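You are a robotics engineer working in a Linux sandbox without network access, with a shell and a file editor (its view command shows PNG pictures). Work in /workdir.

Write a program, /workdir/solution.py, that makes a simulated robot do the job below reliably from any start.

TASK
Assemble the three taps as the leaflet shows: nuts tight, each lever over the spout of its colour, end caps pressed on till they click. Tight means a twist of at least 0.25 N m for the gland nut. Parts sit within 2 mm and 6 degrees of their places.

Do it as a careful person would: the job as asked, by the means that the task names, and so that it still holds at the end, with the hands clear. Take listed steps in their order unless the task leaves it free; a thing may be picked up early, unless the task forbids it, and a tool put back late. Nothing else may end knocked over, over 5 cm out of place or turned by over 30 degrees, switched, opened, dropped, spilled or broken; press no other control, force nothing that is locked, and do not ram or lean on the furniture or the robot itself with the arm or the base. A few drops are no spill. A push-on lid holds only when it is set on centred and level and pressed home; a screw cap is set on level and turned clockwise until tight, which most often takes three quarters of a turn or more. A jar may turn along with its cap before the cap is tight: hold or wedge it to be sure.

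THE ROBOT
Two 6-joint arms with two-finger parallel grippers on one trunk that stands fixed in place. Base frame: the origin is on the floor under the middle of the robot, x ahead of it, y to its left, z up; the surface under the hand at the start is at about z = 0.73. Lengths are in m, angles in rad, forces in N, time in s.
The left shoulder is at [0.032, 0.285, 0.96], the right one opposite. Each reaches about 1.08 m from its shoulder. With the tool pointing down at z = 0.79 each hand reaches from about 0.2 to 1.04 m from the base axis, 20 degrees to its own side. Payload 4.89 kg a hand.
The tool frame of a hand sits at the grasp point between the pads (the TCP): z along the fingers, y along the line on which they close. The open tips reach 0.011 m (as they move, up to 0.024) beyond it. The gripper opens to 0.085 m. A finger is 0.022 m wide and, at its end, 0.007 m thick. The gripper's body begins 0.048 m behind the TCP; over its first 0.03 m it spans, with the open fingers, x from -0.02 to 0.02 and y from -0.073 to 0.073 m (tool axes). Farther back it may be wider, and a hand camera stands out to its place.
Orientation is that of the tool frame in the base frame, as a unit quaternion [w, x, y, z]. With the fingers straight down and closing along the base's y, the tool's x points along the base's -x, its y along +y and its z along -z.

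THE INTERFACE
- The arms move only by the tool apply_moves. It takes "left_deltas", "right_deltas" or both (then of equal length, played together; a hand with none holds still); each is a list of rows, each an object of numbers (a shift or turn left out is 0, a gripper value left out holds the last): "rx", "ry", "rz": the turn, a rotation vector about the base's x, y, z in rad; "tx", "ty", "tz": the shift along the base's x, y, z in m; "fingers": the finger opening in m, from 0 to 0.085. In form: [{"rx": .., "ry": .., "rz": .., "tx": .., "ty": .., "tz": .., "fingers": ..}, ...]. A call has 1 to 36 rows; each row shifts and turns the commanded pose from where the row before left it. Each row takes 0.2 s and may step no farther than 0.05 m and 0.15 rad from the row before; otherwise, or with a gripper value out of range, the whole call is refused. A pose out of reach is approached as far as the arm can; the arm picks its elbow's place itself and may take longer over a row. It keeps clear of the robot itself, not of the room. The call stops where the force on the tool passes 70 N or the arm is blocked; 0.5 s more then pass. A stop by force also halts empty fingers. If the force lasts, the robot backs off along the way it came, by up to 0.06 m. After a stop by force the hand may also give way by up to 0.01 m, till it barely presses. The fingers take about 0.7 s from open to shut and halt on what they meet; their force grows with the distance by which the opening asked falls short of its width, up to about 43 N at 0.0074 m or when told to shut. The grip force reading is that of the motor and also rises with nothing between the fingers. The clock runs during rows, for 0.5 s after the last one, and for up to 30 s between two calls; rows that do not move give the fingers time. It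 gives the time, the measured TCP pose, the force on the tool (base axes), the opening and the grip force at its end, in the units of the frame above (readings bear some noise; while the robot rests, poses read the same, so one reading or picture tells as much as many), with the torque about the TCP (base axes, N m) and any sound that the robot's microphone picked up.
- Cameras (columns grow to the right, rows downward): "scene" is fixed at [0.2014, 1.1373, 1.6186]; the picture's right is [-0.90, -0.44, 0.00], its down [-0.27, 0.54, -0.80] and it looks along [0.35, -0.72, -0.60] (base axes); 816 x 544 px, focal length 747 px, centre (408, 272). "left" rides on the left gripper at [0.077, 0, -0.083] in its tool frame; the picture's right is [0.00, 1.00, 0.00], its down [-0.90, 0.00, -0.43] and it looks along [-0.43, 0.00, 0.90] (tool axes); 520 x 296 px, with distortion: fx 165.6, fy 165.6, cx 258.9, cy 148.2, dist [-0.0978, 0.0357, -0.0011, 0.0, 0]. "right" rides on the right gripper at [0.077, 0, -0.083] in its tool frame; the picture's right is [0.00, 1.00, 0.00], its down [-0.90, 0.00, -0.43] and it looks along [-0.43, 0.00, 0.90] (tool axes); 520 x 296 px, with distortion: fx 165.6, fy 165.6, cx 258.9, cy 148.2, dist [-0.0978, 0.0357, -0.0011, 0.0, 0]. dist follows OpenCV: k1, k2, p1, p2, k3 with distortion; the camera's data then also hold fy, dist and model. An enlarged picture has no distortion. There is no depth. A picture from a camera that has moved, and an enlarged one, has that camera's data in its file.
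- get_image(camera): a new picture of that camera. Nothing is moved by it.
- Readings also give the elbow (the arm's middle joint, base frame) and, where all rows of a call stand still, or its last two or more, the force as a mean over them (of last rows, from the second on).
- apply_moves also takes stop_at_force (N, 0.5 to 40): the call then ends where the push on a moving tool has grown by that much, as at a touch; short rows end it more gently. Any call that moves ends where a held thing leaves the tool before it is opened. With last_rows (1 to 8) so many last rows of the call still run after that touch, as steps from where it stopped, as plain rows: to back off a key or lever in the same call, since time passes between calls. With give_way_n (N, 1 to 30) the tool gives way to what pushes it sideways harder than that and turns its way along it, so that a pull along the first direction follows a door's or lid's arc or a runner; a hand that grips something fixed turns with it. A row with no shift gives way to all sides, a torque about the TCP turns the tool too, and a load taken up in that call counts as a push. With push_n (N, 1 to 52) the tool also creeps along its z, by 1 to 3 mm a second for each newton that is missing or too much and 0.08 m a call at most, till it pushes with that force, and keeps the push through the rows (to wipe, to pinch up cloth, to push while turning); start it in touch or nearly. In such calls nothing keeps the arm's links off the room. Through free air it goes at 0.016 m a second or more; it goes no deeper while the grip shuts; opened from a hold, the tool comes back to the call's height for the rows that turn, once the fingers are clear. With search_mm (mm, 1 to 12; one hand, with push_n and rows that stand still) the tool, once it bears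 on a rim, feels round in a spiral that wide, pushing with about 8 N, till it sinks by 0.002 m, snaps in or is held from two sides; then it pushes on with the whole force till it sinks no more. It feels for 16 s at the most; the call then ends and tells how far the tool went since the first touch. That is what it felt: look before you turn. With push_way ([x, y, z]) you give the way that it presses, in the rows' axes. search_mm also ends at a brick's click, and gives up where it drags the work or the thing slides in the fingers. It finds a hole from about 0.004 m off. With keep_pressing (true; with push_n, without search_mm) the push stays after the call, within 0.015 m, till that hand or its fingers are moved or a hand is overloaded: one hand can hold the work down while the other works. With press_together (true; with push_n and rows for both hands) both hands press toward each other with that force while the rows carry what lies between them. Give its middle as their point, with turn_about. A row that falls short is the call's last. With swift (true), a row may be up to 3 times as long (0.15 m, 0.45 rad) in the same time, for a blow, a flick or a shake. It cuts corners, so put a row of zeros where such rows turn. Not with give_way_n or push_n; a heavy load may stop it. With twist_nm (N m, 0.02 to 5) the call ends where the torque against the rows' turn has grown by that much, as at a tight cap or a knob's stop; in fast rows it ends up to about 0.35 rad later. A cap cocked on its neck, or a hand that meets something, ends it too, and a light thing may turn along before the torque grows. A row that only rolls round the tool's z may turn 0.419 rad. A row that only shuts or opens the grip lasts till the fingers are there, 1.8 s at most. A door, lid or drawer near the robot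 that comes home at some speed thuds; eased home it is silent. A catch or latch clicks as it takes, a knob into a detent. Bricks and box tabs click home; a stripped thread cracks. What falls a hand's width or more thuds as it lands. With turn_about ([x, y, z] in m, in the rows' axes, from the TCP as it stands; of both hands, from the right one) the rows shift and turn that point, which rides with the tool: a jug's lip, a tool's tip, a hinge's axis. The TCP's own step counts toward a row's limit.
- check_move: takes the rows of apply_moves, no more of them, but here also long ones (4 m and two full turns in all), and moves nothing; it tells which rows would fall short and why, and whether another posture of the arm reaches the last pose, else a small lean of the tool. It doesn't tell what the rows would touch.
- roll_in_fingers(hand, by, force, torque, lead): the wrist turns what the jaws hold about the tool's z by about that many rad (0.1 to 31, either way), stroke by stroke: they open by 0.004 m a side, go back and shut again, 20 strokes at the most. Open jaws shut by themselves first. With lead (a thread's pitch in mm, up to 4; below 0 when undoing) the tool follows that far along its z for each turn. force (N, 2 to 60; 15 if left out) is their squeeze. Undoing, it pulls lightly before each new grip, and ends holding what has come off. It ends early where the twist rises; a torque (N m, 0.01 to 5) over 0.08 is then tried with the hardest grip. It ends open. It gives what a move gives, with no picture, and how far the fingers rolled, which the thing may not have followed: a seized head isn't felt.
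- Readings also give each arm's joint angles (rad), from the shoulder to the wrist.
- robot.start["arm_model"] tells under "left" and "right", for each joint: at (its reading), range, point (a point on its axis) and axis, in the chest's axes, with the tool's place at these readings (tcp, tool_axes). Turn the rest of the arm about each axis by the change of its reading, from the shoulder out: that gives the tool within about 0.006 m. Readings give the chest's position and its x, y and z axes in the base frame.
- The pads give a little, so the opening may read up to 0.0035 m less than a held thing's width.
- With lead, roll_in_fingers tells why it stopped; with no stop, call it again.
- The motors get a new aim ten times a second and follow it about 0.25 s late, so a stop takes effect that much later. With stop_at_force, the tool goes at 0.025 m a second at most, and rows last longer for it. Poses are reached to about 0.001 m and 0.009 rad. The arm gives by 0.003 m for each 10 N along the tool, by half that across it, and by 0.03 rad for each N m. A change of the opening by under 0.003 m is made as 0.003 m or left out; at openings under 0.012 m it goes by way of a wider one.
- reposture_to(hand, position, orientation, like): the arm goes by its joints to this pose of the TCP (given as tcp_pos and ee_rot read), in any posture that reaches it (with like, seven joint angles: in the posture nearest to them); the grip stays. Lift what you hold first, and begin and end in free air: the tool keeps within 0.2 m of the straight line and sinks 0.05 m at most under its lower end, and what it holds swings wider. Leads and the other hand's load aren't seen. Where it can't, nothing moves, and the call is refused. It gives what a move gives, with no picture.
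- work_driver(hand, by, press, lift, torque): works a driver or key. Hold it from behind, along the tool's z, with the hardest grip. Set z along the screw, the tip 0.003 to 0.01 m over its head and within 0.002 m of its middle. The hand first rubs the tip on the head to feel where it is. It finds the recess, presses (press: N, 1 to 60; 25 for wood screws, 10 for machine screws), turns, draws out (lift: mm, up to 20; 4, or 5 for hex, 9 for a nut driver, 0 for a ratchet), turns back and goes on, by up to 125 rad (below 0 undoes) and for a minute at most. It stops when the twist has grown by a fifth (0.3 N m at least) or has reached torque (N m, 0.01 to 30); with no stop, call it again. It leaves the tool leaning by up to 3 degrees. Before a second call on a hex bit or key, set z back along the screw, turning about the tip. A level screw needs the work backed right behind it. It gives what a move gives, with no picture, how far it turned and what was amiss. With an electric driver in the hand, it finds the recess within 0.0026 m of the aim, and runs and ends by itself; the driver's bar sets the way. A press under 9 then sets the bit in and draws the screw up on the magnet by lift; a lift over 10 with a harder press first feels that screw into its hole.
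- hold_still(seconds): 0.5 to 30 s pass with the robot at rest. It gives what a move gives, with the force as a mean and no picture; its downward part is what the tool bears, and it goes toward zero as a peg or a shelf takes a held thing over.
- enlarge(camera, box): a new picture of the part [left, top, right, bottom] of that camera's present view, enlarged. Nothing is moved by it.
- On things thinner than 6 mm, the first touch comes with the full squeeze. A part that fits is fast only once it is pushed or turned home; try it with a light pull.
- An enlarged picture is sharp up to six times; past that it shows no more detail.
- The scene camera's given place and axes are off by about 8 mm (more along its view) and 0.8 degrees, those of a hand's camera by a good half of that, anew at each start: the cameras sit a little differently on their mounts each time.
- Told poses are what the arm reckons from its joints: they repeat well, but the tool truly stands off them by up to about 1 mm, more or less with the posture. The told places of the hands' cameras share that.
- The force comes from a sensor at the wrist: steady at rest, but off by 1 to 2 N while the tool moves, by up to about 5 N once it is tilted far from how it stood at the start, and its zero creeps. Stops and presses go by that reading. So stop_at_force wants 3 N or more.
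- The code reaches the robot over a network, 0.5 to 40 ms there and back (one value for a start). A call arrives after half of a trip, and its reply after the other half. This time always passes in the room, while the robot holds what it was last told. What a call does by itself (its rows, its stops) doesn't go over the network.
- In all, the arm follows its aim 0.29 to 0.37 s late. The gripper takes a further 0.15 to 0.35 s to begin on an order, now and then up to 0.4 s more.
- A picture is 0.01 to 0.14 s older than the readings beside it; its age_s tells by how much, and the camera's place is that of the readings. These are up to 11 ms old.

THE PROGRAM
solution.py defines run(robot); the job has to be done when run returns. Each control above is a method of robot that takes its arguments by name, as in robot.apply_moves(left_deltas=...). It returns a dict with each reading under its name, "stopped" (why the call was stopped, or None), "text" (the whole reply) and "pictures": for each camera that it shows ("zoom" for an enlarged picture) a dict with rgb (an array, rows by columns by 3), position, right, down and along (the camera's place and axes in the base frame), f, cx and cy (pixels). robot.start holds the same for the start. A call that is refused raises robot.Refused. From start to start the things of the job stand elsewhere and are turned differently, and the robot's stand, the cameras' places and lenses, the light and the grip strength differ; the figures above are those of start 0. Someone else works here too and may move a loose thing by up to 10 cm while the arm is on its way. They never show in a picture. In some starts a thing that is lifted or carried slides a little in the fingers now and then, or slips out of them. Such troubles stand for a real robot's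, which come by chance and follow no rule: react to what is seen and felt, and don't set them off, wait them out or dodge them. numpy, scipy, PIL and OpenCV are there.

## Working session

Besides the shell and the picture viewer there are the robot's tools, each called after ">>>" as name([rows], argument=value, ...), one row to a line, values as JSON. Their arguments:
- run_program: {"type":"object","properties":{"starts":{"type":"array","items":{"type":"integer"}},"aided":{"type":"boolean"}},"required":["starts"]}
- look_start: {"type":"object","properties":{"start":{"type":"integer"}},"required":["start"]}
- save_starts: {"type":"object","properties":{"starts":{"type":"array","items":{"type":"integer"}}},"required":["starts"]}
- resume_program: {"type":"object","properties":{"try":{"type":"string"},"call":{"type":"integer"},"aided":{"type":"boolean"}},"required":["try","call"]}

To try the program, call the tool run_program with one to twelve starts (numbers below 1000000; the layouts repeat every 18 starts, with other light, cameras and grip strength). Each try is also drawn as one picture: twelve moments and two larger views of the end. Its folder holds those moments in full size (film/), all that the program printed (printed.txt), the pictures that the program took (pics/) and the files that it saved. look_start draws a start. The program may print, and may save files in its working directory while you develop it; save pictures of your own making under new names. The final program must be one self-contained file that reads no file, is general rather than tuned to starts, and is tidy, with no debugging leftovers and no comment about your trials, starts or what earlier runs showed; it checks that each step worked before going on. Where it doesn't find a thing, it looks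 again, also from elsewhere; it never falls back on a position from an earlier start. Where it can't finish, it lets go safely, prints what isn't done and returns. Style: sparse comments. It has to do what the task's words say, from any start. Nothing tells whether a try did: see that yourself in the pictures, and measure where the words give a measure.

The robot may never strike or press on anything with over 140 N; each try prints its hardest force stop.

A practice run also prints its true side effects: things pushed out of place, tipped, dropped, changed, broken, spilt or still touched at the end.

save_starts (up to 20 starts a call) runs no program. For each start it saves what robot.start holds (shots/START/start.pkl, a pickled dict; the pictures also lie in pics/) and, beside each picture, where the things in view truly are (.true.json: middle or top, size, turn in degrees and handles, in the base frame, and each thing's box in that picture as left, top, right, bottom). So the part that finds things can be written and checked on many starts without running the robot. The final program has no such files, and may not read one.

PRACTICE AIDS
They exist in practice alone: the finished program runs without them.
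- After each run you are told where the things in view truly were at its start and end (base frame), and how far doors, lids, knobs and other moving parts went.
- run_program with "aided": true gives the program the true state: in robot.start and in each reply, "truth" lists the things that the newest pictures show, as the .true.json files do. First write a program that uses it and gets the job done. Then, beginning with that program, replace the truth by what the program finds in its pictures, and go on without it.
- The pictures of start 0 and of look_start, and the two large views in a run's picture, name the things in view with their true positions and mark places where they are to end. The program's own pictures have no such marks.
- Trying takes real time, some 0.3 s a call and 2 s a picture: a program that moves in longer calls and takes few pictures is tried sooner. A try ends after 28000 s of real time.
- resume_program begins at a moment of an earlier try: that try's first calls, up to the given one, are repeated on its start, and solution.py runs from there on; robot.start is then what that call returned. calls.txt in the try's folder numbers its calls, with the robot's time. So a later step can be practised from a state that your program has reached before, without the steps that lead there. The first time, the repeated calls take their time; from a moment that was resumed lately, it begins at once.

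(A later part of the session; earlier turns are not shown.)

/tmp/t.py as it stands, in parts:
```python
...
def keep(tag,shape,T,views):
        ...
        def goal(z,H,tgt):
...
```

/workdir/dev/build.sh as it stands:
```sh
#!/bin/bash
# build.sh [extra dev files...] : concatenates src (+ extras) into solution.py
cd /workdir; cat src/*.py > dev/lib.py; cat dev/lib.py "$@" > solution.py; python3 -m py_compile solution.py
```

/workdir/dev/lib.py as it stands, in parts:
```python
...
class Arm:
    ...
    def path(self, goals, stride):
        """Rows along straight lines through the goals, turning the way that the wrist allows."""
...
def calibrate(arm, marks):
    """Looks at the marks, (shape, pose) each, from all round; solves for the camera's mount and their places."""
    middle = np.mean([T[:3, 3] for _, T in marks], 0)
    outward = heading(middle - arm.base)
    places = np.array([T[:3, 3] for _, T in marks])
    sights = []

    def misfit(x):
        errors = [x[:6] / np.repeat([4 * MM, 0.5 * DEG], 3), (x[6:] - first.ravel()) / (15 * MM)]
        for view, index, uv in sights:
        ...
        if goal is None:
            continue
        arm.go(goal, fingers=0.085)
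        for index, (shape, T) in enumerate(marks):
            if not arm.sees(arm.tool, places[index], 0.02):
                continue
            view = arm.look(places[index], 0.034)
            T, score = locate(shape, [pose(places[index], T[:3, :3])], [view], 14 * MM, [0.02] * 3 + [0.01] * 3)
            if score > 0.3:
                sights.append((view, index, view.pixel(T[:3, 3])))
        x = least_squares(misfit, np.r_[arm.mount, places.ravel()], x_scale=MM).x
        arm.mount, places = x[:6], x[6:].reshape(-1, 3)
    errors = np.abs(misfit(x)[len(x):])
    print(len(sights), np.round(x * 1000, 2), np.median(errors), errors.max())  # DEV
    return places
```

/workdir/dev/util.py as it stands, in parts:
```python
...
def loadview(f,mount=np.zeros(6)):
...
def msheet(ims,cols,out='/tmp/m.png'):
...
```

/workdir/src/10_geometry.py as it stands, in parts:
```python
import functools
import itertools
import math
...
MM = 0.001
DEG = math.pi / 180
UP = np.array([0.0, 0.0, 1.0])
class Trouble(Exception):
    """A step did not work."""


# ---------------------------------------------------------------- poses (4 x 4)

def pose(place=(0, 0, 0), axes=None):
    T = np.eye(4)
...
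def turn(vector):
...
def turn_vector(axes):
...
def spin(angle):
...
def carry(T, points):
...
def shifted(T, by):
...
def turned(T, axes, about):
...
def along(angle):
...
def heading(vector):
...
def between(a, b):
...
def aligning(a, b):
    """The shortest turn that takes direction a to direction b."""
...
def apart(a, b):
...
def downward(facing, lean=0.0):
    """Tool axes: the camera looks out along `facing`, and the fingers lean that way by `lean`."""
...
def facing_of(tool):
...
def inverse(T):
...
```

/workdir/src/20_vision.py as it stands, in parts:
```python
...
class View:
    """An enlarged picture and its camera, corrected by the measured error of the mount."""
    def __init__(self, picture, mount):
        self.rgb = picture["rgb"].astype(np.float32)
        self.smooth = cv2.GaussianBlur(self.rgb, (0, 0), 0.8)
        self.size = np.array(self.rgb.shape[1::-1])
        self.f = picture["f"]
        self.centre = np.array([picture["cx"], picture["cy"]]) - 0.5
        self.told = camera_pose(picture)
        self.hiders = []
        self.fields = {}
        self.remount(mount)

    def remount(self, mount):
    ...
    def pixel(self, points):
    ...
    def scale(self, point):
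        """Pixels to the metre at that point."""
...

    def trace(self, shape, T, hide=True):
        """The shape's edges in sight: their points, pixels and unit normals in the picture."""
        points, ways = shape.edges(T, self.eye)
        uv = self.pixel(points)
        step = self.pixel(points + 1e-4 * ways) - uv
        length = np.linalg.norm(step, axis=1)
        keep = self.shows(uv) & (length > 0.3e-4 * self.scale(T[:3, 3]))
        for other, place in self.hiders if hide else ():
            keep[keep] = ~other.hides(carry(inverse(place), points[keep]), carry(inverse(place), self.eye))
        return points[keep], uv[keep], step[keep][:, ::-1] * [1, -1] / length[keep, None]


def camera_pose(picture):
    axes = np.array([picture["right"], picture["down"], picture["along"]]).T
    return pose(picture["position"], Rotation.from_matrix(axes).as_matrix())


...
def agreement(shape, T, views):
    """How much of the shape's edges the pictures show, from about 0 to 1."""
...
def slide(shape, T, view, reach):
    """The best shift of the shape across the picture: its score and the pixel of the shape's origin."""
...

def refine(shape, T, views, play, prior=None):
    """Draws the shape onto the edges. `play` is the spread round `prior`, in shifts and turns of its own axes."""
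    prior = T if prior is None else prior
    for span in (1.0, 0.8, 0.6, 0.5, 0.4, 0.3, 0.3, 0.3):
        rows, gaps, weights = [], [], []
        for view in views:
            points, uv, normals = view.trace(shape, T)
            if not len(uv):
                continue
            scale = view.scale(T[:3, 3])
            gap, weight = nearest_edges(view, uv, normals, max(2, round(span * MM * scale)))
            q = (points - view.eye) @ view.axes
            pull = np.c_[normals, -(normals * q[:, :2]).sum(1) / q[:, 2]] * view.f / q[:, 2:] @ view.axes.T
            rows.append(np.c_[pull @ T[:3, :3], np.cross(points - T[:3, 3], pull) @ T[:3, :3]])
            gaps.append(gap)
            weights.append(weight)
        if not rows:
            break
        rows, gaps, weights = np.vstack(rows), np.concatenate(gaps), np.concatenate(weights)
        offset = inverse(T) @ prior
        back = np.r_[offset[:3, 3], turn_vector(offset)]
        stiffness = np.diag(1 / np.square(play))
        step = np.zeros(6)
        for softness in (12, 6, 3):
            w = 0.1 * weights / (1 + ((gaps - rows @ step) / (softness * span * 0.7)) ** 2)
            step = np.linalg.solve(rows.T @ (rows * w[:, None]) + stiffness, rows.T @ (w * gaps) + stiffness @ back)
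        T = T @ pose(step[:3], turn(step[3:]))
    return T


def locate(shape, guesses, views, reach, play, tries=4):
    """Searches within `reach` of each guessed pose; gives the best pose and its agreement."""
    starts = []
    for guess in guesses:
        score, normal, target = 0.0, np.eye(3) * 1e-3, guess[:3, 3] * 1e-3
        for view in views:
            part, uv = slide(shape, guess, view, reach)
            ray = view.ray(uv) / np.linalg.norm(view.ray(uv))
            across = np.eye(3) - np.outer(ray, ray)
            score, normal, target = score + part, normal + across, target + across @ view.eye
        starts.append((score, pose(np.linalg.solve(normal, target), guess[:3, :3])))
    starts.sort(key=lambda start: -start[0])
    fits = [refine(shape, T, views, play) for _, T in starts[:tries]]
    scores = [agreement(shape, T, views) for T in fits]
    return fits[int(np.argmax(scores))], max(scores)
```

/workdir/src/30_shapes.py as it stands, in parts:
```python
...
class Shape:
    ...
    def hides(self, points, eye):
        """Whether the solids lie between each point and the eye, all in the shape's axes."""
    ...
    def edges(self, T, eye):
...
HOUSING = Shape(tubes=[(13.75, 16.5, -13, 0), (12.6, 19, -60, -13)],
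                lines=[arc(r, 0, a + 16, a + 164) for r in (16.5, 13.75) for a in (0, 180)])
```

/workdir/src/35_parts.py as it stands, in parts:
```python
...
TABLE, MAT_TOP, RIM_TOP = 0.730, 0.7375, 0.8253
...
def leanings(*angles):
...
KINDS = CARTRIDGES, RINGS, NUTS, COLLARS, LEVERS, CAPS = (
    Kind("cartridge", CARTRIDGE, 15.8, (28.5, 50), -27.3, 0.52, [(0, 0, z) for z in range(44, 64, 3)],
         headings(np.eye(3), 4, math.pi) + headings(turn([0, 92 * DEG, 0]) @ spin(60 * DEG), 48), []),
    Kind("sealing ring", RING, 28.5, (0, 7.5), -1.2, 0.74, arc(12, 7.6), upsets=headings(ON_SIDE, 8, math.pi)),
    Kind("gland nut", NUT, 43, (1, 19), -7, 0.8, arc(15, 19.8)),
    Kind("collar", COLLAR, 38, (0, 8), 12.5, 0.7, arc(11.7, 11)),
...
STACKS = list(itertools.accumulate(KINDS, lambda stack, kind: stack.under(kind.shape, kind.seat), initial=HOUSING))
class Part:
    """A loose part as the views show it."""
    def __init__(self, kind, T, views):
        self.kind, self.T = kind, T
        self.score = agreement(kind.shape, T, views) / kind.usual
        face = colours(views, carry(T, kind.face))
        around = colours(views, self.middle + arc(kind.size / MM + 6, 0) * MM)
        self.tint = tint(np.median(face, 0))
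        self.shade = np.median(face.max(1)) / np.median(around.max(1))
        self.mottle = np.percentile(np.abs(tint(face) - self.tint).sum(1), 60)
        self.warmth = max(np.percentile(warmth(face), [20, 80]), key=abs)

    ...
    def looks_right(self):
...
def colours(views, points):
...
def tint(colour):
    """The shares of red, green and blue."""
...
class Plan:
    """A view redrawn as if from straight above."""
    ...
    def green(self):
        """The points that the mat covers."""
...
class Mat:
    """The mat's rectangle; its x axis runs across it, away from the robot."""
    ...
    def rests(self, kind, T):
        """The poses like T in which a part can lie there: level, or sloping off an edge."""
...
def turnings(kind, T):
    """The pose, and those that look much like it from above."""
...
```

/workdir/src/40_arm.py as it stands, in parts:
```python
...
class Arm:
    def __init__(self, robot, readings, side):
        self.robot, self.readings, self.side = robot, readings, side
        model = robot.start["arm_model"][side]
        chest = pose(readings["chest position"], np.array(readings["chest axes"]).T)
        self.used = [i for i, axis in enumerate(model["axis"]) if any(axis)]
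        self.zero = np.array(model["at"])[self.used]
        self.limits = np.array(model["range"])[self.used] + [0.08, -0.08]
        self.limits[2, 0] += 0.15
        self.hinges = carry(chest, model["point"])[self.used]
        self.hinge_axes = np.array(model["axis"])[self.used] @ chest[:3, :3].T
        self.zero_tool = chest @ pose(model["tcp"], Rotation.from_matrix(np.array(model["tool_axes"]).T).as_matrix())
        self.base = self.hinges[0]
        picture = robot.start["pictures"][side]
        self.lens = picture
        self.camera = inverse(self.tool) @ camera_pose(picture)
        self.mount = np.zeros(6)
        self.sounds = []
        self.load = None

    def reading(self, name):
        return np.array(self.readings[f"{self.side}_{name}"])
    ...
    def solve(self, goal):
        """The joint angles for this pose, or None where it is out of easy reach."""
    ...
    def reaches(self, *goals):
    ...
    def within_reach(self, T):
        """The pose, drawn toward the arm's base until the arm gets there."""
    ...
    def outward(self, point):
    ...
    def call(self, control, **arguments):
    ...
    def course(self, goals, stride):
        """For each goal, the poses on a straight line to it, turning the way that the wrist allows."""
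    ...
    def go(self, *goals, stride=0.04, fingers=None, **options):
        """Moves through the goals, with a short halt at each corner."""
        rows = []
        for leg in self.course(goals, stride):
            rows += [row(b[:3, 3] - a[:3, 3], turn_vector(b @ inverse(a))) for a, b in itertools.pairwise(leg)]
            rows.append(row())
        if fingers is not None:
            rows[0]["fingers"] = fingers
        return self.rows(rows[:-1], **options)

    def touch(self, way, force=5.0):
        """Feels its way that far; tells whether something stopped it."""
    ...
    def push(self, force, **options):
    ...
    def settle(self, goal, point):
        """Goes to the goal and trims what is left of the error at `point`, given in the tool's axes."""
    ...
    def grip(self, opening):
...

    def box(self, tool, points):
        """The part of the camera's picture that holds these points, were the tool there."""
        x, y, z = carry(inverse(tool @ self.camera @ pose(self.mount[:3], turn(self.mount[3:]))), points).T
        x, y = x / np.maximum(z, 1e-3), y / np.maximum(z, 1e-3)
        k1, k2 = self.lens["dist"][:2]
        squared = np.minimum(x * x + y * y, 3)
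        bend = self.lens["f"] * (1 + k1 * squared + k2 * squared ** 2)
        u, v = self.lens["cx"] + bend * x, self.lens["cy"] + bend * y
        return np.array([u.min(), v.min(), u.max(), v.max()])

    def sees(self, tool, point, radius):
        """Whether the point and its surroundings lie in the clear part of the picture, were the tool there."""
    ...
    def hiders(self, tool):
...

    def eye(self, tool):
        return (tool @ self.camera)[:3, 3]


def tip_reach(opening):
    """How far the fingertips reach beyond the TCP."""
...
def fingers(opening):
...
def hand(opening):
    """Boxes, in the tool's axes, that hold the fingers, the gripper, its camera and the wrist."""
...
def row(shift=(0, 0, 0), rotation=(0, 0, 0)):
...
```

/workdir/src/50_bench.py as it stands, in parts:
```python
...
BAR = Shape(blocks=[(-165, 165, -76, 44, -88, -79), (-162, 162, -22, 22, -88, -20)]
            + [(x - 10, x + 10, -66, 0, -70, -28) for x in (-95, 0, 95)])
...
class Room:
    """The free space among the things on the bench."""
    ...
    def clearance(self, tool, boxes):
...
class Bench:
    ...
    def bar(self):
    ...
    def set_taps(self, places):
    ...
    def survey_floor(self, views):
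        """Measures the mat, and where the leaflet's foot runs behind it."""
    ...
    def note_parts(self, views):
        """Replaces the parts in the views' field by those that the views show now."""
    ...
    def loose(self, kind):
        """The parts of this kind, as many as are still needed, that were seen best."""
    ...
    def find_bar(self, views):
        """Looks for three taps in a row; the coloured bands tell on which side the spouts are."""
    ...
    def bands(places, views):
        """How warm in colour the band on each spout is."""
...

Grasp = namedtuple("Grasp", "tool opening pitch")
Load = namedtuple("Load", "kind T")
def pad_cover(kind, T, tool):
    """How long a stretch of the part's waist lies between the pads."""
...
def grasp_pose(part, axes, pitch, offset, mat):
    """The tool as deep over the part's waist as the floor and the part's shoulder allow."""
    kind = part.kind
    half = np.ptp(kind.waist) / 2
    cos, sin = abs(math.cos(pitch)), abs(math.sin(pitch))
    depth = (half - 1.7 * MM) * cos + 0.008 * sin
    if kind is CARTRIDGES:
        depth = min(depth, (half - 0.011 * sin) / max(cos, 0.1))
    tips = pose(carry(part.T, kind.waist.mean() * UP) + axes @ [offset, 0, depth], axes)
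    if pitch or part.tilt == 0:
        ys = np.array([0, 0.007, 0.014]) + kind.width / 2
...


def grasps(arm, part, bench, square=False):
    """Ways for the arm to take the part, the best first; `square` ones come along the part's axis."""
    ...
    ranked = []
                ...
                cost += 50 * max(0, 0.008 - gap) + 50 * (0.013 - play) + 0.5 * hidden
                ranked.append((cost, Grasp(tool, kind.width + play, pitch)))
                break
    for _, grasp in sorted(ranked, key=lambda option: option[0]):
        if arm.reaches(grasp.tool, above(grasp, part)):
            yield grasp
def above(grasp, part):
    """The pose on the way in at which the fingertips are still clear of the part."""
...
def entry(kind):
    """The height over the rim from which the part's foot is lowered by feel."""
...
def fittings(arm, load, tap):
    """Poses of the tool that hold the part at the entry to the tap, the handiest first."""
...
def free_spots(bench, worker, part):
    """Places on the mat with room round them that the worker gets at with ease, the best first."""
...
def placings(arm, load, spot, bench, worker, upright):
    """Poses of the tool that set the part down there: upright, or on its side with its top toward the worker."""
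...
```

```bash
cd /workdir && python3 - <<'E'
s=open('src/20_vision.py').read()
a=s.index('def locate(')
s=s[:a]+'''def locate(shape, guesses, views, reach, play, tries=4):
    """Searches within `reach` of each guessed pose; gives the best pose and its agreement."""
    starts = []
    for guess in guesses:
        normal = guess[:3, :3] @ np.diag(np.square(0.5 * MM / np.array(play[:3]))) @ guess[:3, :3].T
        score, target = 0.0, normal @ guess[:3, 3]
        for view in views:
            share, uv = slide(shape, guess, view, reach)
            ray = view.ray(uv) / np.linalg.norm(view.ray(uv))
            across = np.eye(3) - np.outer(ray, ray)
            score, normal, target = score + share, normal + across, target + across @ view.eye
        starts.append((score, pose(np.linalg.solve(normal, target), guess[:3, :3]), guess))
    starts.sort(key=lambda start: -start[0])
    fits = [refine(shape, T, views, play, guess) for _, T, guess in starts[:tries]]
    scores = [agreement(shape, T, views) for T in fits]
    return fits[int(np.argmax(scores))], max(scores)
'''
s=s.replace('def refine(shape, T, views, play, prior=None):','def refine(shape, T, views, play, prior):').replace("    prior = T if prior is None else prior\n","")
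open('src/20_vision.py','w').write(s)
s=open('src/50_bench.py').read()
s=s.replace('if pitch or part.tilt == 0:','if pitch or part.tilt < 3 * DEG:')
open('src/50_bench.py','w').write(s)
s=open('src/40_arm.py').read()
s=s.replace('''        rows = []
        for leg in self.course(goals, stride):
            rows += [row(b[:3, 3] - a[:3, 3], turn_vector(b @ inverse(a))) for a, b in itertools.pairwise(leg)]
            rows.append(row())
        if fingers is not None:
            rows[0]["fingers"] = fingers
        return self.rows(rows[:-1], **options)
''','''        legs = [[row(b[:3, 3] - a[:3, 3], turn_vector(b @ inverse(a))) for a, b in itertools.pairwise(leg)] + [row()]
                for leg in self.course(goals, stride)]
        if fingers is not None:
            legs[len(legs) // 2][0]["fingers"] = fingers
        return self.rows(sum(legs, [])[:-1], **options)
''')
s=s.replace('''    def eye(self, tool):''','''    def bulk(self, opening):
        """Boxes round the hand and what it holds."""
        if not self.load:
            return hand(opening)
        points = carry(self.load.T, self.load.kind.shape.points)
        return np.r_[hand(opening), [np.c_[points.min(0), points.max(0)]]]

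    def eye(self, tool):''')
open('src/40_arm.py','w').write(s)
E
cat > src/60_job.py <<'E'


# ---------------------------------------------------------------- the job

TORQUE = 0.4
RING_SQUEEZE = 0.024
CALIBRATION_POSES = (  # facing, lean, ahead, aside, height
    (0, 0, 0.05, 0, 0.10), (0, -0.4, 0, 0, 0.12), (0, 0.5, -0.04, 0, 0.12), (1.3, 0, 0.02, 0, 0.09),
    (2.6, 0, 0.04, 0, 0.09), (0.6, 0, 0, 0.09, 0.12), (0, 0, 0.03, 0, 0.22), (-0.6, 0, 0, -0.09, 0.12),
    (-1.3, 0, 0.02, 0, 0.09), (-2.6, 0, 0.04, 0, 0.09))


class Job:
    def __init__(self, robot):
        readings = dict(robot.start)
        self.robot = robot
        self.arms = [Arm(robot, readings, side) for side in ("left", "right")]
        self.worker, self.helper = self.arms
        self.parked = set()
        self.bench = Bench(rough_mat(robot.start["pictures"]["scene"]))

    # ------------------------------------------------------------ getting about

    def park(self, arm):
        if arm not in self.parked:
            place = [arm.base[0] + 0.36, arm.base[1] * 1.43, TABLE + 0.32]
            self.travel(arm, pose(place, downward(0)), alone=False)
            self.parked.add(arm)

    def travel(self, arm, goal, opening=None, alone=True):
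        """Takes the hand to the goal, over whatever stands between."""
        if alone:
            self.park(self.arms[arm is self.arms[0]])
        self.parked.discard(arm)
        room, start = Room(self.bench), arm.tool
        boxes = arm.bulk(max(arm.opening, opening or 0))
        best = None
        for rise in (None, 0, 0.02, 0.04, 0.07, 0.1, 0.14, 0.18):
            route = [goal]
            if rise is not None:
                level = max(start[2, 3], goal[2, 3]) + rise
                route = [arm.within_reach(shifted(T, (level - T[2, 3]) * UP)) for T in (start, goal)] + route
            margin = min(room.clearance(T, boxes) for T in arm.course(route, 0.015)[len(route) // 2])
            if best is None or margin > best[0] + MM:
                best = margin, route
            if margin > 0.018:
                break
        stopped = arm.go(*best[1], fingers=opening)
        if not stopped and np.linalg.norm(arm.tool[:3, 3] - goal[:3, 3]) > 0.003:
            stopped = arm.go(goal)
        if stopped:
            raise Trouble(f"the {arm.side} arm {stopped}")

    def free(self, arm, tool, gap=0.012):
        return Room(self.bench).clearance(tool, arm.bulk(arm.opening)) > gap and arm.reaches(tool)

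    def look(self, arm, point, radius):
        view = arm.look(point, radius)
        if self.bench.taps:
            view.hiders.append((BAR, self.bench.bar))
        return view

    # ------------------------------------------------------------ looking round

    def overlook(self, points, arms):
        """Pictures from well above these points, each by the nearest of the arms."""
        views = []
        for arm in arms[::-1]:
            for point in points:
                if arm is not min(arms, key=lambda other: apart(other.base, point)):
                    continue
                facing = 0.4 * arm.outward(point)
                ideal = pose([*point[:2] + 0.04 * along(facing)[:2], TABLE + 0.25], downward(facing))
                nearer = (shifted(ideal, -back * along(arm.outward(point))) for back in np.arange(0, 0.3, 0.02))
                tool = next((T for T in nearer if self.free(arm, T, 0.05)), None)
                if tool is not None:
                    self.travel(arm, tool, None if arm.load else 0.085)
                    views.append(self.look(arm, point, 0.125))
        return views

    def tiles(self, shift=0.0):
        mat = self.bench.mat
        across, lengthwise = mat.half + [-0.02, 0.02] + shift
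        columns = np.linspace(-lengthwise, lengthwise, 2 + int(2 * lengthwise / 0.25))
        rows = np.linspace(-across, across + 0.02, 3)
        return carry(mat.T, [(x, y, 0) for k, y in enumerate(columns) for x in rows[::(-1) ** k]])

    def calibrate(self, arm, marks):
        """Looks at the marks, (shape, pose) each, from all round; solves for the camera's mount and their places."""
        first = np.array([T[:3, 3] for _, T in marks])
        places, middle, sights = first, first.mean(0), []

        def misfit(x):
            errors = [x[:6] / np.repeat([4 * MM, 0.5 * DEG], 3), (x[6:] - first.ravel()) / (15 * MM)]
            for view, index, uv in sights:
                view.remount(x[:6])
                place = x[6 + 3 * index:9 + 3 * index]
                error = (view.pixel(place) - uv) / view.scale(place) / (0.25 * MM)
                errors.append(error / (1 + error @ error / 16) ** 0.25)
            return np.concatenate(errors)

        for facing, lean, ahead, aside, height in CALIBRATION_POSES:
            facing += arm.outward(middle)
            place = middle + spin(facing) @ [ahead, aside, height]
            place[2] = max(place[2], TABLE + 0.13)
            tool = arm.within_reach(pose(place, downward(facing, lean)))
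            if not self.free(arm, tool, 0.025):
                continue
            self.travel(arm, tool)
            for index, (shape, T) in enumerate(marks):
                if arm.sees(arm.tool, places[index], 0.02):
                    view = arm.look(places[index], 0.036)
                    T, score = locate(shape, [pose(places[index], T[:3, :3])], [view], 0.015, [0.02] * 3 + [0.01] * 3)
                    sights += [(view, index, view.pixel(T[:3, 3]))] * (score > 0.35)
            x = least_squares(misfit, np.r_[arm.mount, places.ravel()], x_scale=MM).x
            arm.mount[:], places = x[:6], x[6:].reshape(-1, 3)
        errors = np.abs(misfit(np.r_[arm.mount, places.ravel()])[6 + places.size:])
        if len(sights) < 5 * len(marks) or np.percentile(errors, 90) > 2.5:
            arm.mount[:] = 0
            raise Trouble(f"the {arm.side} camera could not be checked")
        arm.calibrated = True
        return places

    def survey(self, shift):
        """Finds the mat, the leaflet, the bar and the parts."""
        bench = self.bench
        views = self.overlook(self.tiles(shift), self.arms)
        if not bench.find_bar(views):
            raise Trouble("the bar is not to be seen")
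        if not any(arm.calibrated for arm in self.arms):
            self.worker, self.helper = sorted(self.arms, key=lambda arm: max(apart(arm.base, T[:3, 3]) for T in bench.taps))
            bench.set_taps(self.calibrate(self.worker, [(HOUSING, tap) for tap in bench.taps]))
        if not self.helper.calibrated:
            bench.survey_floor(views)
            bench.note_parts([view for view in views if view.mount is self.helper.mount])
            marks = [part for part in bench.parts if not part.kind.keyed and part.score > 0.8 and part.tilt < 3 * DEG]
            for part in sorted(marks, key=lambda part: abs(apart(self.helper.base, part.middle) - 0.6))[:2]:
                with contextlib.suppress(Trouble):
                    self.calibrate(self.helper, [(part.kind.shape, part.T)])
                    break
        for view in views:
            view.remount(view.mount)
        bench.survey_floor(views)
        bench.note_parts(views)

    def search(self, *points):
        """Looks again for parts round these points."""
        arms = [self.worker] if all(apart(self.worker.base, point) < 0.95 for point in points) else self.arms
        spots = [np.r_[point[:2] + [ahead, 0], MAT_TOP] for point in points for ahead in (-0.06, 0.06)]
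        self.bench.note_parts(self.overlook(spots, arms))

    def inspect(self, arm, part, grasp):
        """Measures the part from two sides, ending over it."""
        hover, views = above(grasp, part), []
        asides = (shifted(hover, spin(facing_of(hover)) @ [ahead, aside, up]) for up in (0.01, 0.04, 0.08)
                  for ahead, aside in ((0.06, 0), (0.03, 0.06), (0.03, -0.06), (0, 0.07), (0, -0.07)))
        aside = next((T for T in asides if arm.sees(T, part.middle, 0.01) and self.free(arm, T, 0.02)), None)
        for tool in [aside] * (aside is not None) + [hover]:
            self.travel(arm, tool, grasp.opening)
            views.append(self.look(arm, part.middle, part.kind.size + 0.018))
        self.bench.parts.remove(part)
        seen = measure(part, views, self.bench.mat)
        if seen is None:
            raise Missing(f"the {part.kind.name} is not where it was", part.middle)
        self.bench.parts.append(seen)
        return seen

    def sight_tap(self, index, tool):
        """Measures the tap's place from near this pose of the tool, past what the hand holds."""
        arm, bench = self.worker, self.bench
        stack, tap = STACKS[bench.stages[index]], bench.taps[index]
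        top = tap[:3, 3] + 0.015 * UP * (bench.stages[index] > 0)

        def in_sight(T):
            points, _ = stack.edges(tap, arm.eye(T))
            return arm.sees(T, top, 0.015) * np.mean(unhidden(points, arm.eye(T), arm.hiders(T)))

        poses = [arm.within_reach(shifted(tool, spin(facing_of(tool)) @ [ahead, aside, up])) for up in (0.04, 0.07)
                 for ahead, aside in ((0, 0), (0.035, 0), (0.065, 0), (0.02, 0.05), (0.02, -0.05))]
        self.travel(arm, max((T for T in poses if self.free(arm, T)), key=lambda T: min(in_sight(T), 0.85), default=poses[0]))
        T, score = locate(stack, [tap], [self.look(arm, top, 0.04)], 0.012, [0.02, 0.02, 0.0003, 0.001, 0.001, 0.03])
        if score < 0.33:
            return False
        moved = (T - tap)[:3, 3] * [1, 1, 0]
        bench.taps[index] = shifted(tap, moved)
        return np.linalg.norm(moved) < 0.004

    def find_bar_again(self):
        middle = self.bench.bar[:3, 3]
        near = [np.r_[middle[:2] + [x, y], MAT_TOP] for x, y in ((-0.1, -0.1), (0.1, -0.1), (0.1, 0.1), (-0.1, 0.1))]
        if not self.bench.find_bar(self.overlook(near, [self.worker])):
            raise Missing("the bar is not where it was")

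    # ------------------------------------------------------------ taking and setting down

    def pick(self, arm, part, grasp):
        kind, hover = part.kind, above(grasp, part)
        self.travel(arm, hover, grasp.opening)
        if abs(arm.opening - grasp.opening) > 0.003:
            arm.grip(grasp.opening)
        if arm.go(grasp.tool, stride=0.004, stop_at_force=5):
            arm.go(arm.tool @ pose(-MM * UP))
        if pad_cover(kind, part.T, arm.tool) > 2 * MM:
            arm.grip(RING_SQUEEZE if kind is RINGS else 0)
            arm.load = Load(kind, centred(kind, inverse(arm.tool) @ part.T))
        self.bench.parts.remove(part)
        if not arm.holds():
            self.let_go(arm, grasp.opening, hover)
            raise Missing(f"the {kind.name} was missed", part.middle)
        arm.go(shifted(arm.tool, 0.012 * UP), arm.within_reach(shifted(hover, 0.005 * UP)), stride=0.02)
        self.check_load(arm)

    def let_go(self, arm, opening, then):
        arm.grip(opening)
        arm.load = None
        arm.go(arm.within_reach(then), stride=0.02)

    def check_load(self, arm):
        """Measures how the part sits between the fingers."""
        kind, held = arm.load
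        if arm.holds():
            view = arm.look(carry(arm.tool @ held, kind.middle), kind.size + 0.014)
            view.hiders = view.hiders[:1]
            T, score = measure_held(kind, held, arm.tool, view)
            if score > 0.45 * kind.usual:
                arm.load = Load(kind, T)
                return
        raise Trouble(f"the {kind.name} is not in the hand as it was")

    def placing(self, arm, part, load, upright):
        """Where the arm can set the part down so that the worker can go on with it."""
        spots = free_spots(self.bench, self.worker, part)
        spots = [spot for spot in spots if apart(arm.base, spot) < 0.9][:24:2]
        return next((tool for spot in spots for tool in placings(arm, load, spot, self.bench, self.worker, upright)), None)

    def set_down(self, arm, tool):
        kind = arm.load.kind
        self.travel(arm, shifted(tool, 0.03 * UP))
        before = arm.load.T
        self.check_load(arm)
        arm.go(shifted(tool @ before @ inverse(arm.load.T), 0.008 * UP), stride=0.02)
        arm.touch(-0.016 * UP, 4)
        T = arm.tool @ arm.load.T
        self.let_go(arm, kind.width + 0.013, arm.tool @ pose(-(0.03 + 0.5 * kind.height) * UP))
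        self.bench.parts.append(Part(kind, T, [arm.look(carry(T, kind.middle), kind.size + 0.02)]))
        self.bench.parts[-1].score = 1.2

    def plan(self, part, index):
        """The arm, its grasp, and the pose for setting the part down first where it cannot go straight to the tap."""
        def load(grasp):
            return Load(part.kind, inverse(grasp.tool) @ part.T)

        if part.tilt < 45 * DEG:
            for grasp in itertools.islice(grasps(self.worker, part, self.bench, square=True), 6):
                if next(fittings(self.worker, load(grasp), self.bench.taps[index]), None) is not None:
                    return self.worker, grasp, None
        choices = [(arm, grasp) for arm in (self.worker, self.helper) if apart(arm.base, part.middle) < 1.12
                   for grasp in itertools.islice(grasps(arm, part, self.bench), 30)]
        choices.sort(key=lambda choice: choice[1].cost)
        for upright in (True, False)[:1 + (part.tilt > 45 * DEG)]:
            for arm, grasp in choices:
                lean = abs(grasp.pitch) if upright else abs(math.pi / 2 - abs(grasp.pitch))
                tool = self.placing(arm, part, load(grasp), upright) if lean < 56 * DEG else None
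                if tool is not None:
                    return arm, grasp, tool
        return None

    def fetch(self, index):
        """Gets the tap's next part into the worker's hand."""
        kind = KINDS[self.bench.stages[index]]
        colour = self.bench.colours[index] if kind is LEVERS else None
        parts = [part for part in self.bench.loose(kind) if colour in (None, part.colour)]
        if not parts:
            raise Missing(f"no {colour or 'further'} {kind.name} is to be seen")
        parts.sort(key=lambda part: part.failures + part.tilt + apart(self.worker.base, part.middle))
        part, plan = next(((part, plan) for part in parts if (plan := self.plan(part, index))), (None, None))
        for _ in range(8):
            if plan is None:
                break
            arm = plan[0]
            part = self.inspect(arm, part, plan[1])
            if colour not in (None, part.colour):
                raise Trouble("that lever has another colour")
            plan = self.plan(part, index)
            if plan is None or plan[0] is not arm:
                continue
            self.pick(arm, part, plan[1])
            if plan[2] is None:
                return
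            self.set_down(arm, plan[2])
            part = self.bench.parts[-1]
            plan = self.plan(part, index)
        raise Missing(f"the {kind.name} cannot be taken where it lies")

    # ------------------------------------------------------------ fitting

    def foot(self, index):
        """The height of the held part's foot over the tap's rim."""
        return (self.worker.tool @ self.worker.load.T)[2, 3] - self.bench.taps[index][2, 3]

    def fitting(self, index):
        tool = next(fittings(self.worker, self.worker.load, self.bench.taps[index]), None)
        if tool is None:
            raise Trouble("the tap is out of reach")
        return tool

    def lower(self, index):
        """Lowers the held part onto the tap until it is home."""
        arm = self.worker
        kind = arm.load.kind
        home = kind.seat + (0.008 if kind is NUTS else 0.0028)
        for _ in range(5):
            if not self.sight_tap(index, self.fitting(index)):
                self.find_bar_again()
                self.sight_tap(index, self.fitting(index))
            self.check_load(arm)
            if between(arm.load.T[:3, 2], -UP) > 12 * DEG or pad_cover(kind, arm.load.T, np.eye(4)) < 2 * MM:
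                break
            tool = self.fitting(index)
            self.travel(arm, arm.within_reach(shifted(tool, 0.02 * UP)))
            arm.settle(tool, arm.load.T[:3, 3])
            arm.touch((kind.seat - entry(kind) - 0.008) * UP)
            if arm.holds():
                arm.push(8)
            if arm.holds() and self.foot(index) > home:
                arm.push(10, search_mm=3)
            if arm.holds() and self.foot(index) < home:
                return
            arm.go(shifted(arm.tool, (entry(kind) + 0.01 - self.foot(index)) * UP), stride=0.01)
            self.check_load(arm)
        raise Trouble(f"the {kind.name} does not go home")

    def tighten(self, index):
        arm, tap = self.worker, self.bench.taps[index]
        nut = arm.tool @ arm.load.T
        if np.hypot(*arm.load.T[:2, 3]) > 0.0015 or between(arm.tool[:3, 2], -UP) > 1.5 * DEG:
            arm.grip(NUTS.width + 0.016)
            arm.settle(pose([*nut[:2, 3], nut[2, 3] + 0.0245], downward(facing_of(arm.tool))), [0, 0, 0.02])
        arm.load = None
        for _ in range(4):
            reply = arm.call("roll_in_fingers", hand=arm.side, by=25, force=25, torque=TORQUE, lead=2)
            if "twist" in (reply["stopped"] or ""):
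                return
        raise Trouble("the gland nut does not come tight")

    def press_cap(self, index):
        arm = self.worker
        arm.sounds.clear()
        arm.push(26)
        self.let_go(arm, CAPS.width + 0.013, shifted(arm.tool, 0.03 * UP))
        for force in (26, 40):
            if arm.sounds:
                return
            arm.grip(0)
            top = self.bench.taps[index][:3, 3] + (CAPS.seat + CAPS.height) * UP
            arm.settle(pose(top + (tip_reach(0) + 0.01) * UP, downward(facing_of(arm.tool))), [0, 0, tip_reach(0)])
            arm.touch(-0.016 * UP)
            arm.push(force)
            arm.go(shifted(arm.tool, 0.03 * UP))

    def seated(self, index):
        """Whether the picture shows the tap's next part in its place."""
        arm, tap, stage = self.worker, self.bench.taps[index], self.bench.stages[index]
        kind = KINDS[stage]
        expected = tap @ pose(kind.seat * UP)
        view = self.look(arm, carry(expected, [0, 0, 0.7 * kind.height]), kind.size + 0.015)
        view.hiders.append((STACKS[stage], tap))
        T, score = locate(kind.shape, [expected], [view], 0.006, [0.001, 0.001, 0.005, 0.01, 0.01, 0.1])
        off = inverse(expected) @ T
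        return score > 0.5 * kind.usual and np.abs(off[:3, 3]).max() < 0.003

    def mount(self, index):
        """Puts the next part on the tap."""
        arm = self.worker
        self.fetch(index)
        kind = arm.load.kind
        self.lower(index)
        if kind is NUTS:
            self.tighten(index)
        if kind is CAPS:
            self.press_cap(index)
        clear = self.bench.taps[index][2, 3] + 0.095
        self.let_go(arm, max(arm.opening, kind.width + 0.013), shifted(arm.tool, (clear - arm.tool[2, 3]) * UP))
        if not self.seated(index):
            print("NOT SEATED?")
        self.bench.stages[index] += 1

    def recover(self, trouble):
        """Empties the hands and looks again for what went astray."""
        points = list(trouble.args[1:])
        for arm in self.arms:
            if arm.load and arm.holds():
                part = Part(arm.load.kind, arm.tool @ arm.load.T, [arm.look(arm.tool[:3, 3], 0.05)])
                tool = self.placing(arm, part, arm.load, True)
                self.set_down(arm, tool)
            elif arm.load:
                self.bench.fallen.add(arm.load.kind)
                points.append(arm.tool[:3, 3])
                arm.load = None
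        if points:
            self.search(*points)
        elif isinstance(trouble, Missing):
            self.survey(np.random.uniform(0, 0.06))

    def assemble(self):
        self.survey(0)
        for stage, index in itertools.product(range(len(KINDS)), range(3)):
            for _ in range(6):
                if self.bench.stages[index] != stage:
                    break
                try:
                    self.mount(index)
                except Trouble as trouble:
                    print("TROUBLE", trouble)
                    self.recover(trouble)
        for arm in self.arms:
            self.park(arm)


def run(robot):
    Job(robot).assemble()
E
python3 - <<'E'
s=open('/workdir/src/10_geometry.py').read()
s=s.replace('import functools\n','import contextlib\nimport functools\n')
s=s.replace('''    """A step did not work."""
''','''    """A step did not work."""


class Missing(Trouble):
    """A thing has to be looked for, round the points that follow the message or else everywhere."""
''')
open('/workdir/src/10_geometry.py','w').write(s)
s=open('/workdir/src/20_vision.py').read()
s=s.replace("        self.fields = {}\n        self.remount(mount)","        self.fields = {}\n        self.mount = mount\n        self.remount(mount)")
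s=s.replace('''    def trace(self, shape, T, hide=True):''','''    def trace(self, shape, T):''')
s=s.replace('''        for other, place in self.hiders if hide else ():
            keep[keep] = ~other.hides(carry(inverse(place), points[keep]), carry(inverse(place), self.eye))
''','''        keep[keep] = unhidden(points[keep], self.eye, self.hiders)
''')
s=s.replace('''def camera_pose(picture):''','''def unhidden(points, eye, hiders):
    seen = np.ones(len(points), bool)
    for shape, T in hiders:
        seen &= ~shape.hides(carry(inverse(T), points), carry(inverse(T), eye))
    return seen


def camera_pose(picture):''')
open('/workdir/src/20_vision.py','w').write(s)
s=open('/workdir/src/40_arm.py').read()
s=s.replace("        self.load = None\n","        self.load = None\n        self.calibrated = False\n")
s=s.replace('''    def box(self''','''    def holds(self):
        return bool(self.load) and -0.005 < self.opening - self.load.kind.width < 0.003 and self.reading("gripper_force") > 2

    def box(self''')
open('/workdir/src/40_arm.py','w').write(s)
s=open('/workdir/src/35_parts.py').read()
s=s.replace("        self.kind, self.T = kind, T\n","        self.kind, self.T, self.failures = kind, T, 0\n")
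s+='''

def measure(part, views, mat):
    """The part as these close views show it, or None if they do not."""
    kind = part.kind
    guesses = [rest for T in turnings(kind, part.T) for rest in mat.rests(kind, T)]
    if kind is not CARTRIDGES:
        guesses += [turned(guesses[0], axes, part.middle) for axes in leanings(15)[1:]]
    T, _ = locate(kind.shape, guesses, views, 0.014, [0.02, 0.02, 0.003, 0.15, 0.15, 0.2], 6)
    if abs(T[2, 2]) > math.cos(4 * DEG):
        level = turned(T, aligning(T[:3, 2], UP * np.sign(T[2, 2])), carry(T, kind.middle))
        T = refine(kind.shape, level, views, [0.02, 0.02, 0.003, 1e-4, 1e-4, 0.2], level)
    seen = Part(kind, T, views)
    agreed = min(agreement(kind.shape, T, [view]) for view in views) > 0.45 * kind.usual
    return seen if agreed and seen.score > 0.65 and seen.looks_right() else None


def centred(kind, T):
    """A part's pose in the tool's axes, once the pads have drawn it square between them."""
    waist = carry(T, kind.waist.mean() * UP)
    T = turned(T, aligning(T[:3, 2], T[:3, 2] * [1, 0, 1]), waist)
    if kind is LEVERS:
        T = turned(T, aligning(T[:3, 0], T[:3, 0] * [0, 1, 0]), waist)
    return shifted(T, [0, -waist[1], 0])


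def measure_held(kind, held, tool, view):
    """The held part's pose in the tool's axes and its agreement; it may have slid or swung since."""
    play = [0.01, 0.01, 0.0008, 0.02, 0.02, 0.05]
    T, score = locate(kind.shape, [tool @ held], [view], 0.008, play)
    waist = carry(held, kind.waist.mean() * UP)
    others = [tool @ shifted(turned(held, turn([0, swing * DEG, 0]), waist), slip * MM * UP)
              for swing in (0, 5, -5, 10, -10, 17, -17, 26, -26) for slip in (0, 2.5, -2.5, 5, 8)]
    other, other_score = locate(kind.shape, others[1:], [view], 0.012, play, 6)
    if other_score > score + 0.04:
        T, score = other, other_score
    return inverse(tool) @ T, score


def rough_mat(picture):
    """The mat as the scene camera shows it."""
    points = Plan(View(picture, np.zeros(6)), 0.9).green()
    return Mat(points[(np.abs(points - [0.8, 0]) < [0.45, 0.95]).all(1)])
'''
open('/workdir/src/35_parts.py','w').write(s)
s=open('/workdir/src/50_bench.py').read()
s=s.replace('"tool opening pitch"','"tool opening pitch cost"').replace("ranked.append((cost, Grasp(tool, kind.width + play, pitch)))","ranked.append(Grasp(tool, kind.width + play, pitch, cost))").replace("for _, grasp in sorted(ranked, key=lambda option: option[0]):","for grasp in sorted(ranked, key=lambda grasp: grasp.cost):")
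open('/workdir/src/50_bench.py','w').write(s)
E
cat > /tmp/v.py <<'E'
import sys; sys.path.insert(0,'/workdir/dev')
from util import *
for d in sorted(glob.glob('shots/*'),key=lambda d:int(d[6:])):
    s=pickle.load(open(d+'/start.pkl','rb')); t=time.time(); m=rough_mat(s['pictures']['scene']); print(d,m.T[:2,3],m.half*2,round(heading(m.T[:3,0])/DEG,1),end=' | ')
print()
for S in (3,6,9,11,12,15):
    vs=[loadview(f) for f in sorted(glob.glob(f'runs/007_start{S}/pics/*zoom*.png'))[-12:]]
    b=Bench(None); t=time.time(); b.survey_floor(vs); t1=time.time(); ok=b.find_bar(vs)
    print(S,b.mat.T[:2,3],np.array(b.leaflet_span)+b.mat.T[1,3],ok,b.taps and (b.bar[:3,3],heading(b.bar[:3,0])/DEG,b.colours,b.bands(np.array([T[:3,3] for T in b.taps]),vs)),t1-t,time.time()-t1)
E
dev/build.sh; python3 /tmp/v.py
```

```text
shots/0 [0.76 0.12] [0.36 0.95] 0.2 | shots/1 [0.8  0.16] [0.34 0.9 ] -0.3 | shots/2 [0.66 0.32] [0.36 0.94] -0.3 | shots/3 [0.72 0.21] [0.37 0.96] -0.6 | shots/4 [0.7  0.25] [0.35 0.91] 0.7 | shots/5 [0.81 0.12] [0.35 0.94] 0.0 | shots/6 [0.87 0.18] [0.36 0.96] 0.0 | shots/7 [0.8  0.18] [0.35 0.92] -2.5 | shots/8 [0.74 0.2 ] [0.35 0.92] -1.6 | shots/9 [0.69 0.23] [0.35 0.93] 0.1 | shots/10 [0.76 0.23] [0.35 0.91] -1.7 | shots/11 [0.84 0.19] [0.34 0.91] -0.2 | shots/12 [0.68 0.14] [0.35 0.94] -0.4 | shots/13 [0.69 0.29] [0.34 0.89] 0.5 | shots/14 [0.75 0.21] [0.34 0.9 ] 0.5 | shots/15 [0.71 0.3 ] [0.36 0.92] -0.1 | shots/16 [0.83 0.17] [0.36 0.95] 0.2 | shots/17 [0.78 0.17] [0.35 0.93] -4.1 | shots/18 [ 0.81 -0.06] [0.54 1.37] 11.6 | shots/24 [0.85 0.18] [0.36 0.94] -0.8 | shots/36 [0.75 0.12] [0.35 0.92] 0.0 | shots/1002 [0.71 0.18] [0.35 0.93] -0.6 | Traceback (most recent call last):
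  File "/tmp/v.py", line 8, in <module>
    b=Bench(None); t=time.time(); b.survey_floor(vs); t1=time.time(); ok=b.find_bar(vs)
                                                                         ~~~~~~~~~~^^^^
  File "/workdir/dev/lib.py", line 999, in find_bar
    seen += [(T[:3, 3], score)] * (score > 0.3)
            ~~~~~~~~~~~~~~~~~~~~^~~~~~~~~~~~~~~
TypeError: can't multiply sequence by non-int of type 'numpy.bool'
```

```bash
cd /workdir && wc -l src/*.py && python3 - <<'E'
s=open('/workdir/src/50_bench.py').read()
s=s.replace("                    seen += [(T[:3, 3], score)] * (score > 0.3)\n","                    if score > 0.3:\n                        seen.append((T[:3, 3], score))\n")
open('/workdir/src/50_bench.py','w').write(s)
s=open('/workdir/src/60_job.py').read()
s=s.replace("                    sights += [(view, index, view.pixel(T[:3, 3]))] * (score > 0.35)\n","                    if score > 0.35:\n                        sights.append((view, index, view.pixel(T[:3, 3])))\n")
open('/workdir/src/60_job.py','w').write(s)
E
dev/build.sh; python3 /tmp/v.py | tail -6; cat > /tmp/w.py <<'E'
import sys; sys.path.insert(0,'/workdir/dev')
from util import *
ims=[]
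for d in (18,17):
    s=pickle.load(open(f'shots/{d}/start.pkl','rb')); im=s['pictures']['scene']['rgb']; r,g,b=tint(cv2.blur(im.astype(np.float32),(3,3))+4).transpose(2,0,1)
    ims+=[im,np.dstack([np.clip((g-np.maximum(r,b))*1500,0,255)]*3).astype(np.uint8)]
msheet([cv2.resize(i,None,fx=.7,fy=.7) for i in ims],2)
E
python3 /tmp/w.py
```

```text
  105 src/10_geometry.py
  179 src/20_vision.py
  111 src/30_shapes.py
  276 src/35_parts.py
  216 src/40_arm.py
  256 src/50_bench.py
  421 src/60_job.py
 1564 total
3 [0.71 0.19] [-0.03  0.44] True (array([0.74, 0.2 , 0.83]), -89.89410375676412, ['white', 'orange', 'blue'], array([ 0.05,  0.37, -0.23])) 0.3553807735443115 1.648921012878418
6 [0.84 0.19] [0.06 0.53] True (array([0.85, 0.1 , 0.83]), -0.8260056318433019, ['white', 'orange', 'blue'], array([ 0.02,  0.34, -0.15])) 0.3291497230529785 1.4255080223083496
9 [0.7  0.24] [0.04 0.51] True (array([0.64, 0.36, 0.83]), 82.11231319235421, ['white', 'orange', 'blue'], array([0.06, 0.49, 0.  ])) 0.33037352561950684 1.3880455493927002
11 [0.85 0.19] [-0.08  0.39] True (array([0.82, 0.3 , 0.83]), 4.106401983995064, ['white', 'orange', 'blue'], array([ 0.24,  0.38, -0.44])) 0.31633448600769043 1.4581193923950195
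12 [0.7  0.17] [-0.11  0.36] True (array([0.74, 0.16, 0.82]), -91.29891358198147, ['white', 'orange', 'blue'], array([ 0.04,  0.43, -0.15])) 0.4099087715148926 2.1627449989318848
15 [0.71 0.3 ] [0.04 0.51] True (array([0.66, 0.22, 0.83]), 165.4629571750252, ['blue', 'white', 'orange'], array([0.03, 0.27, 0.32])) 0.47130703926086426 2.312394142150879
```

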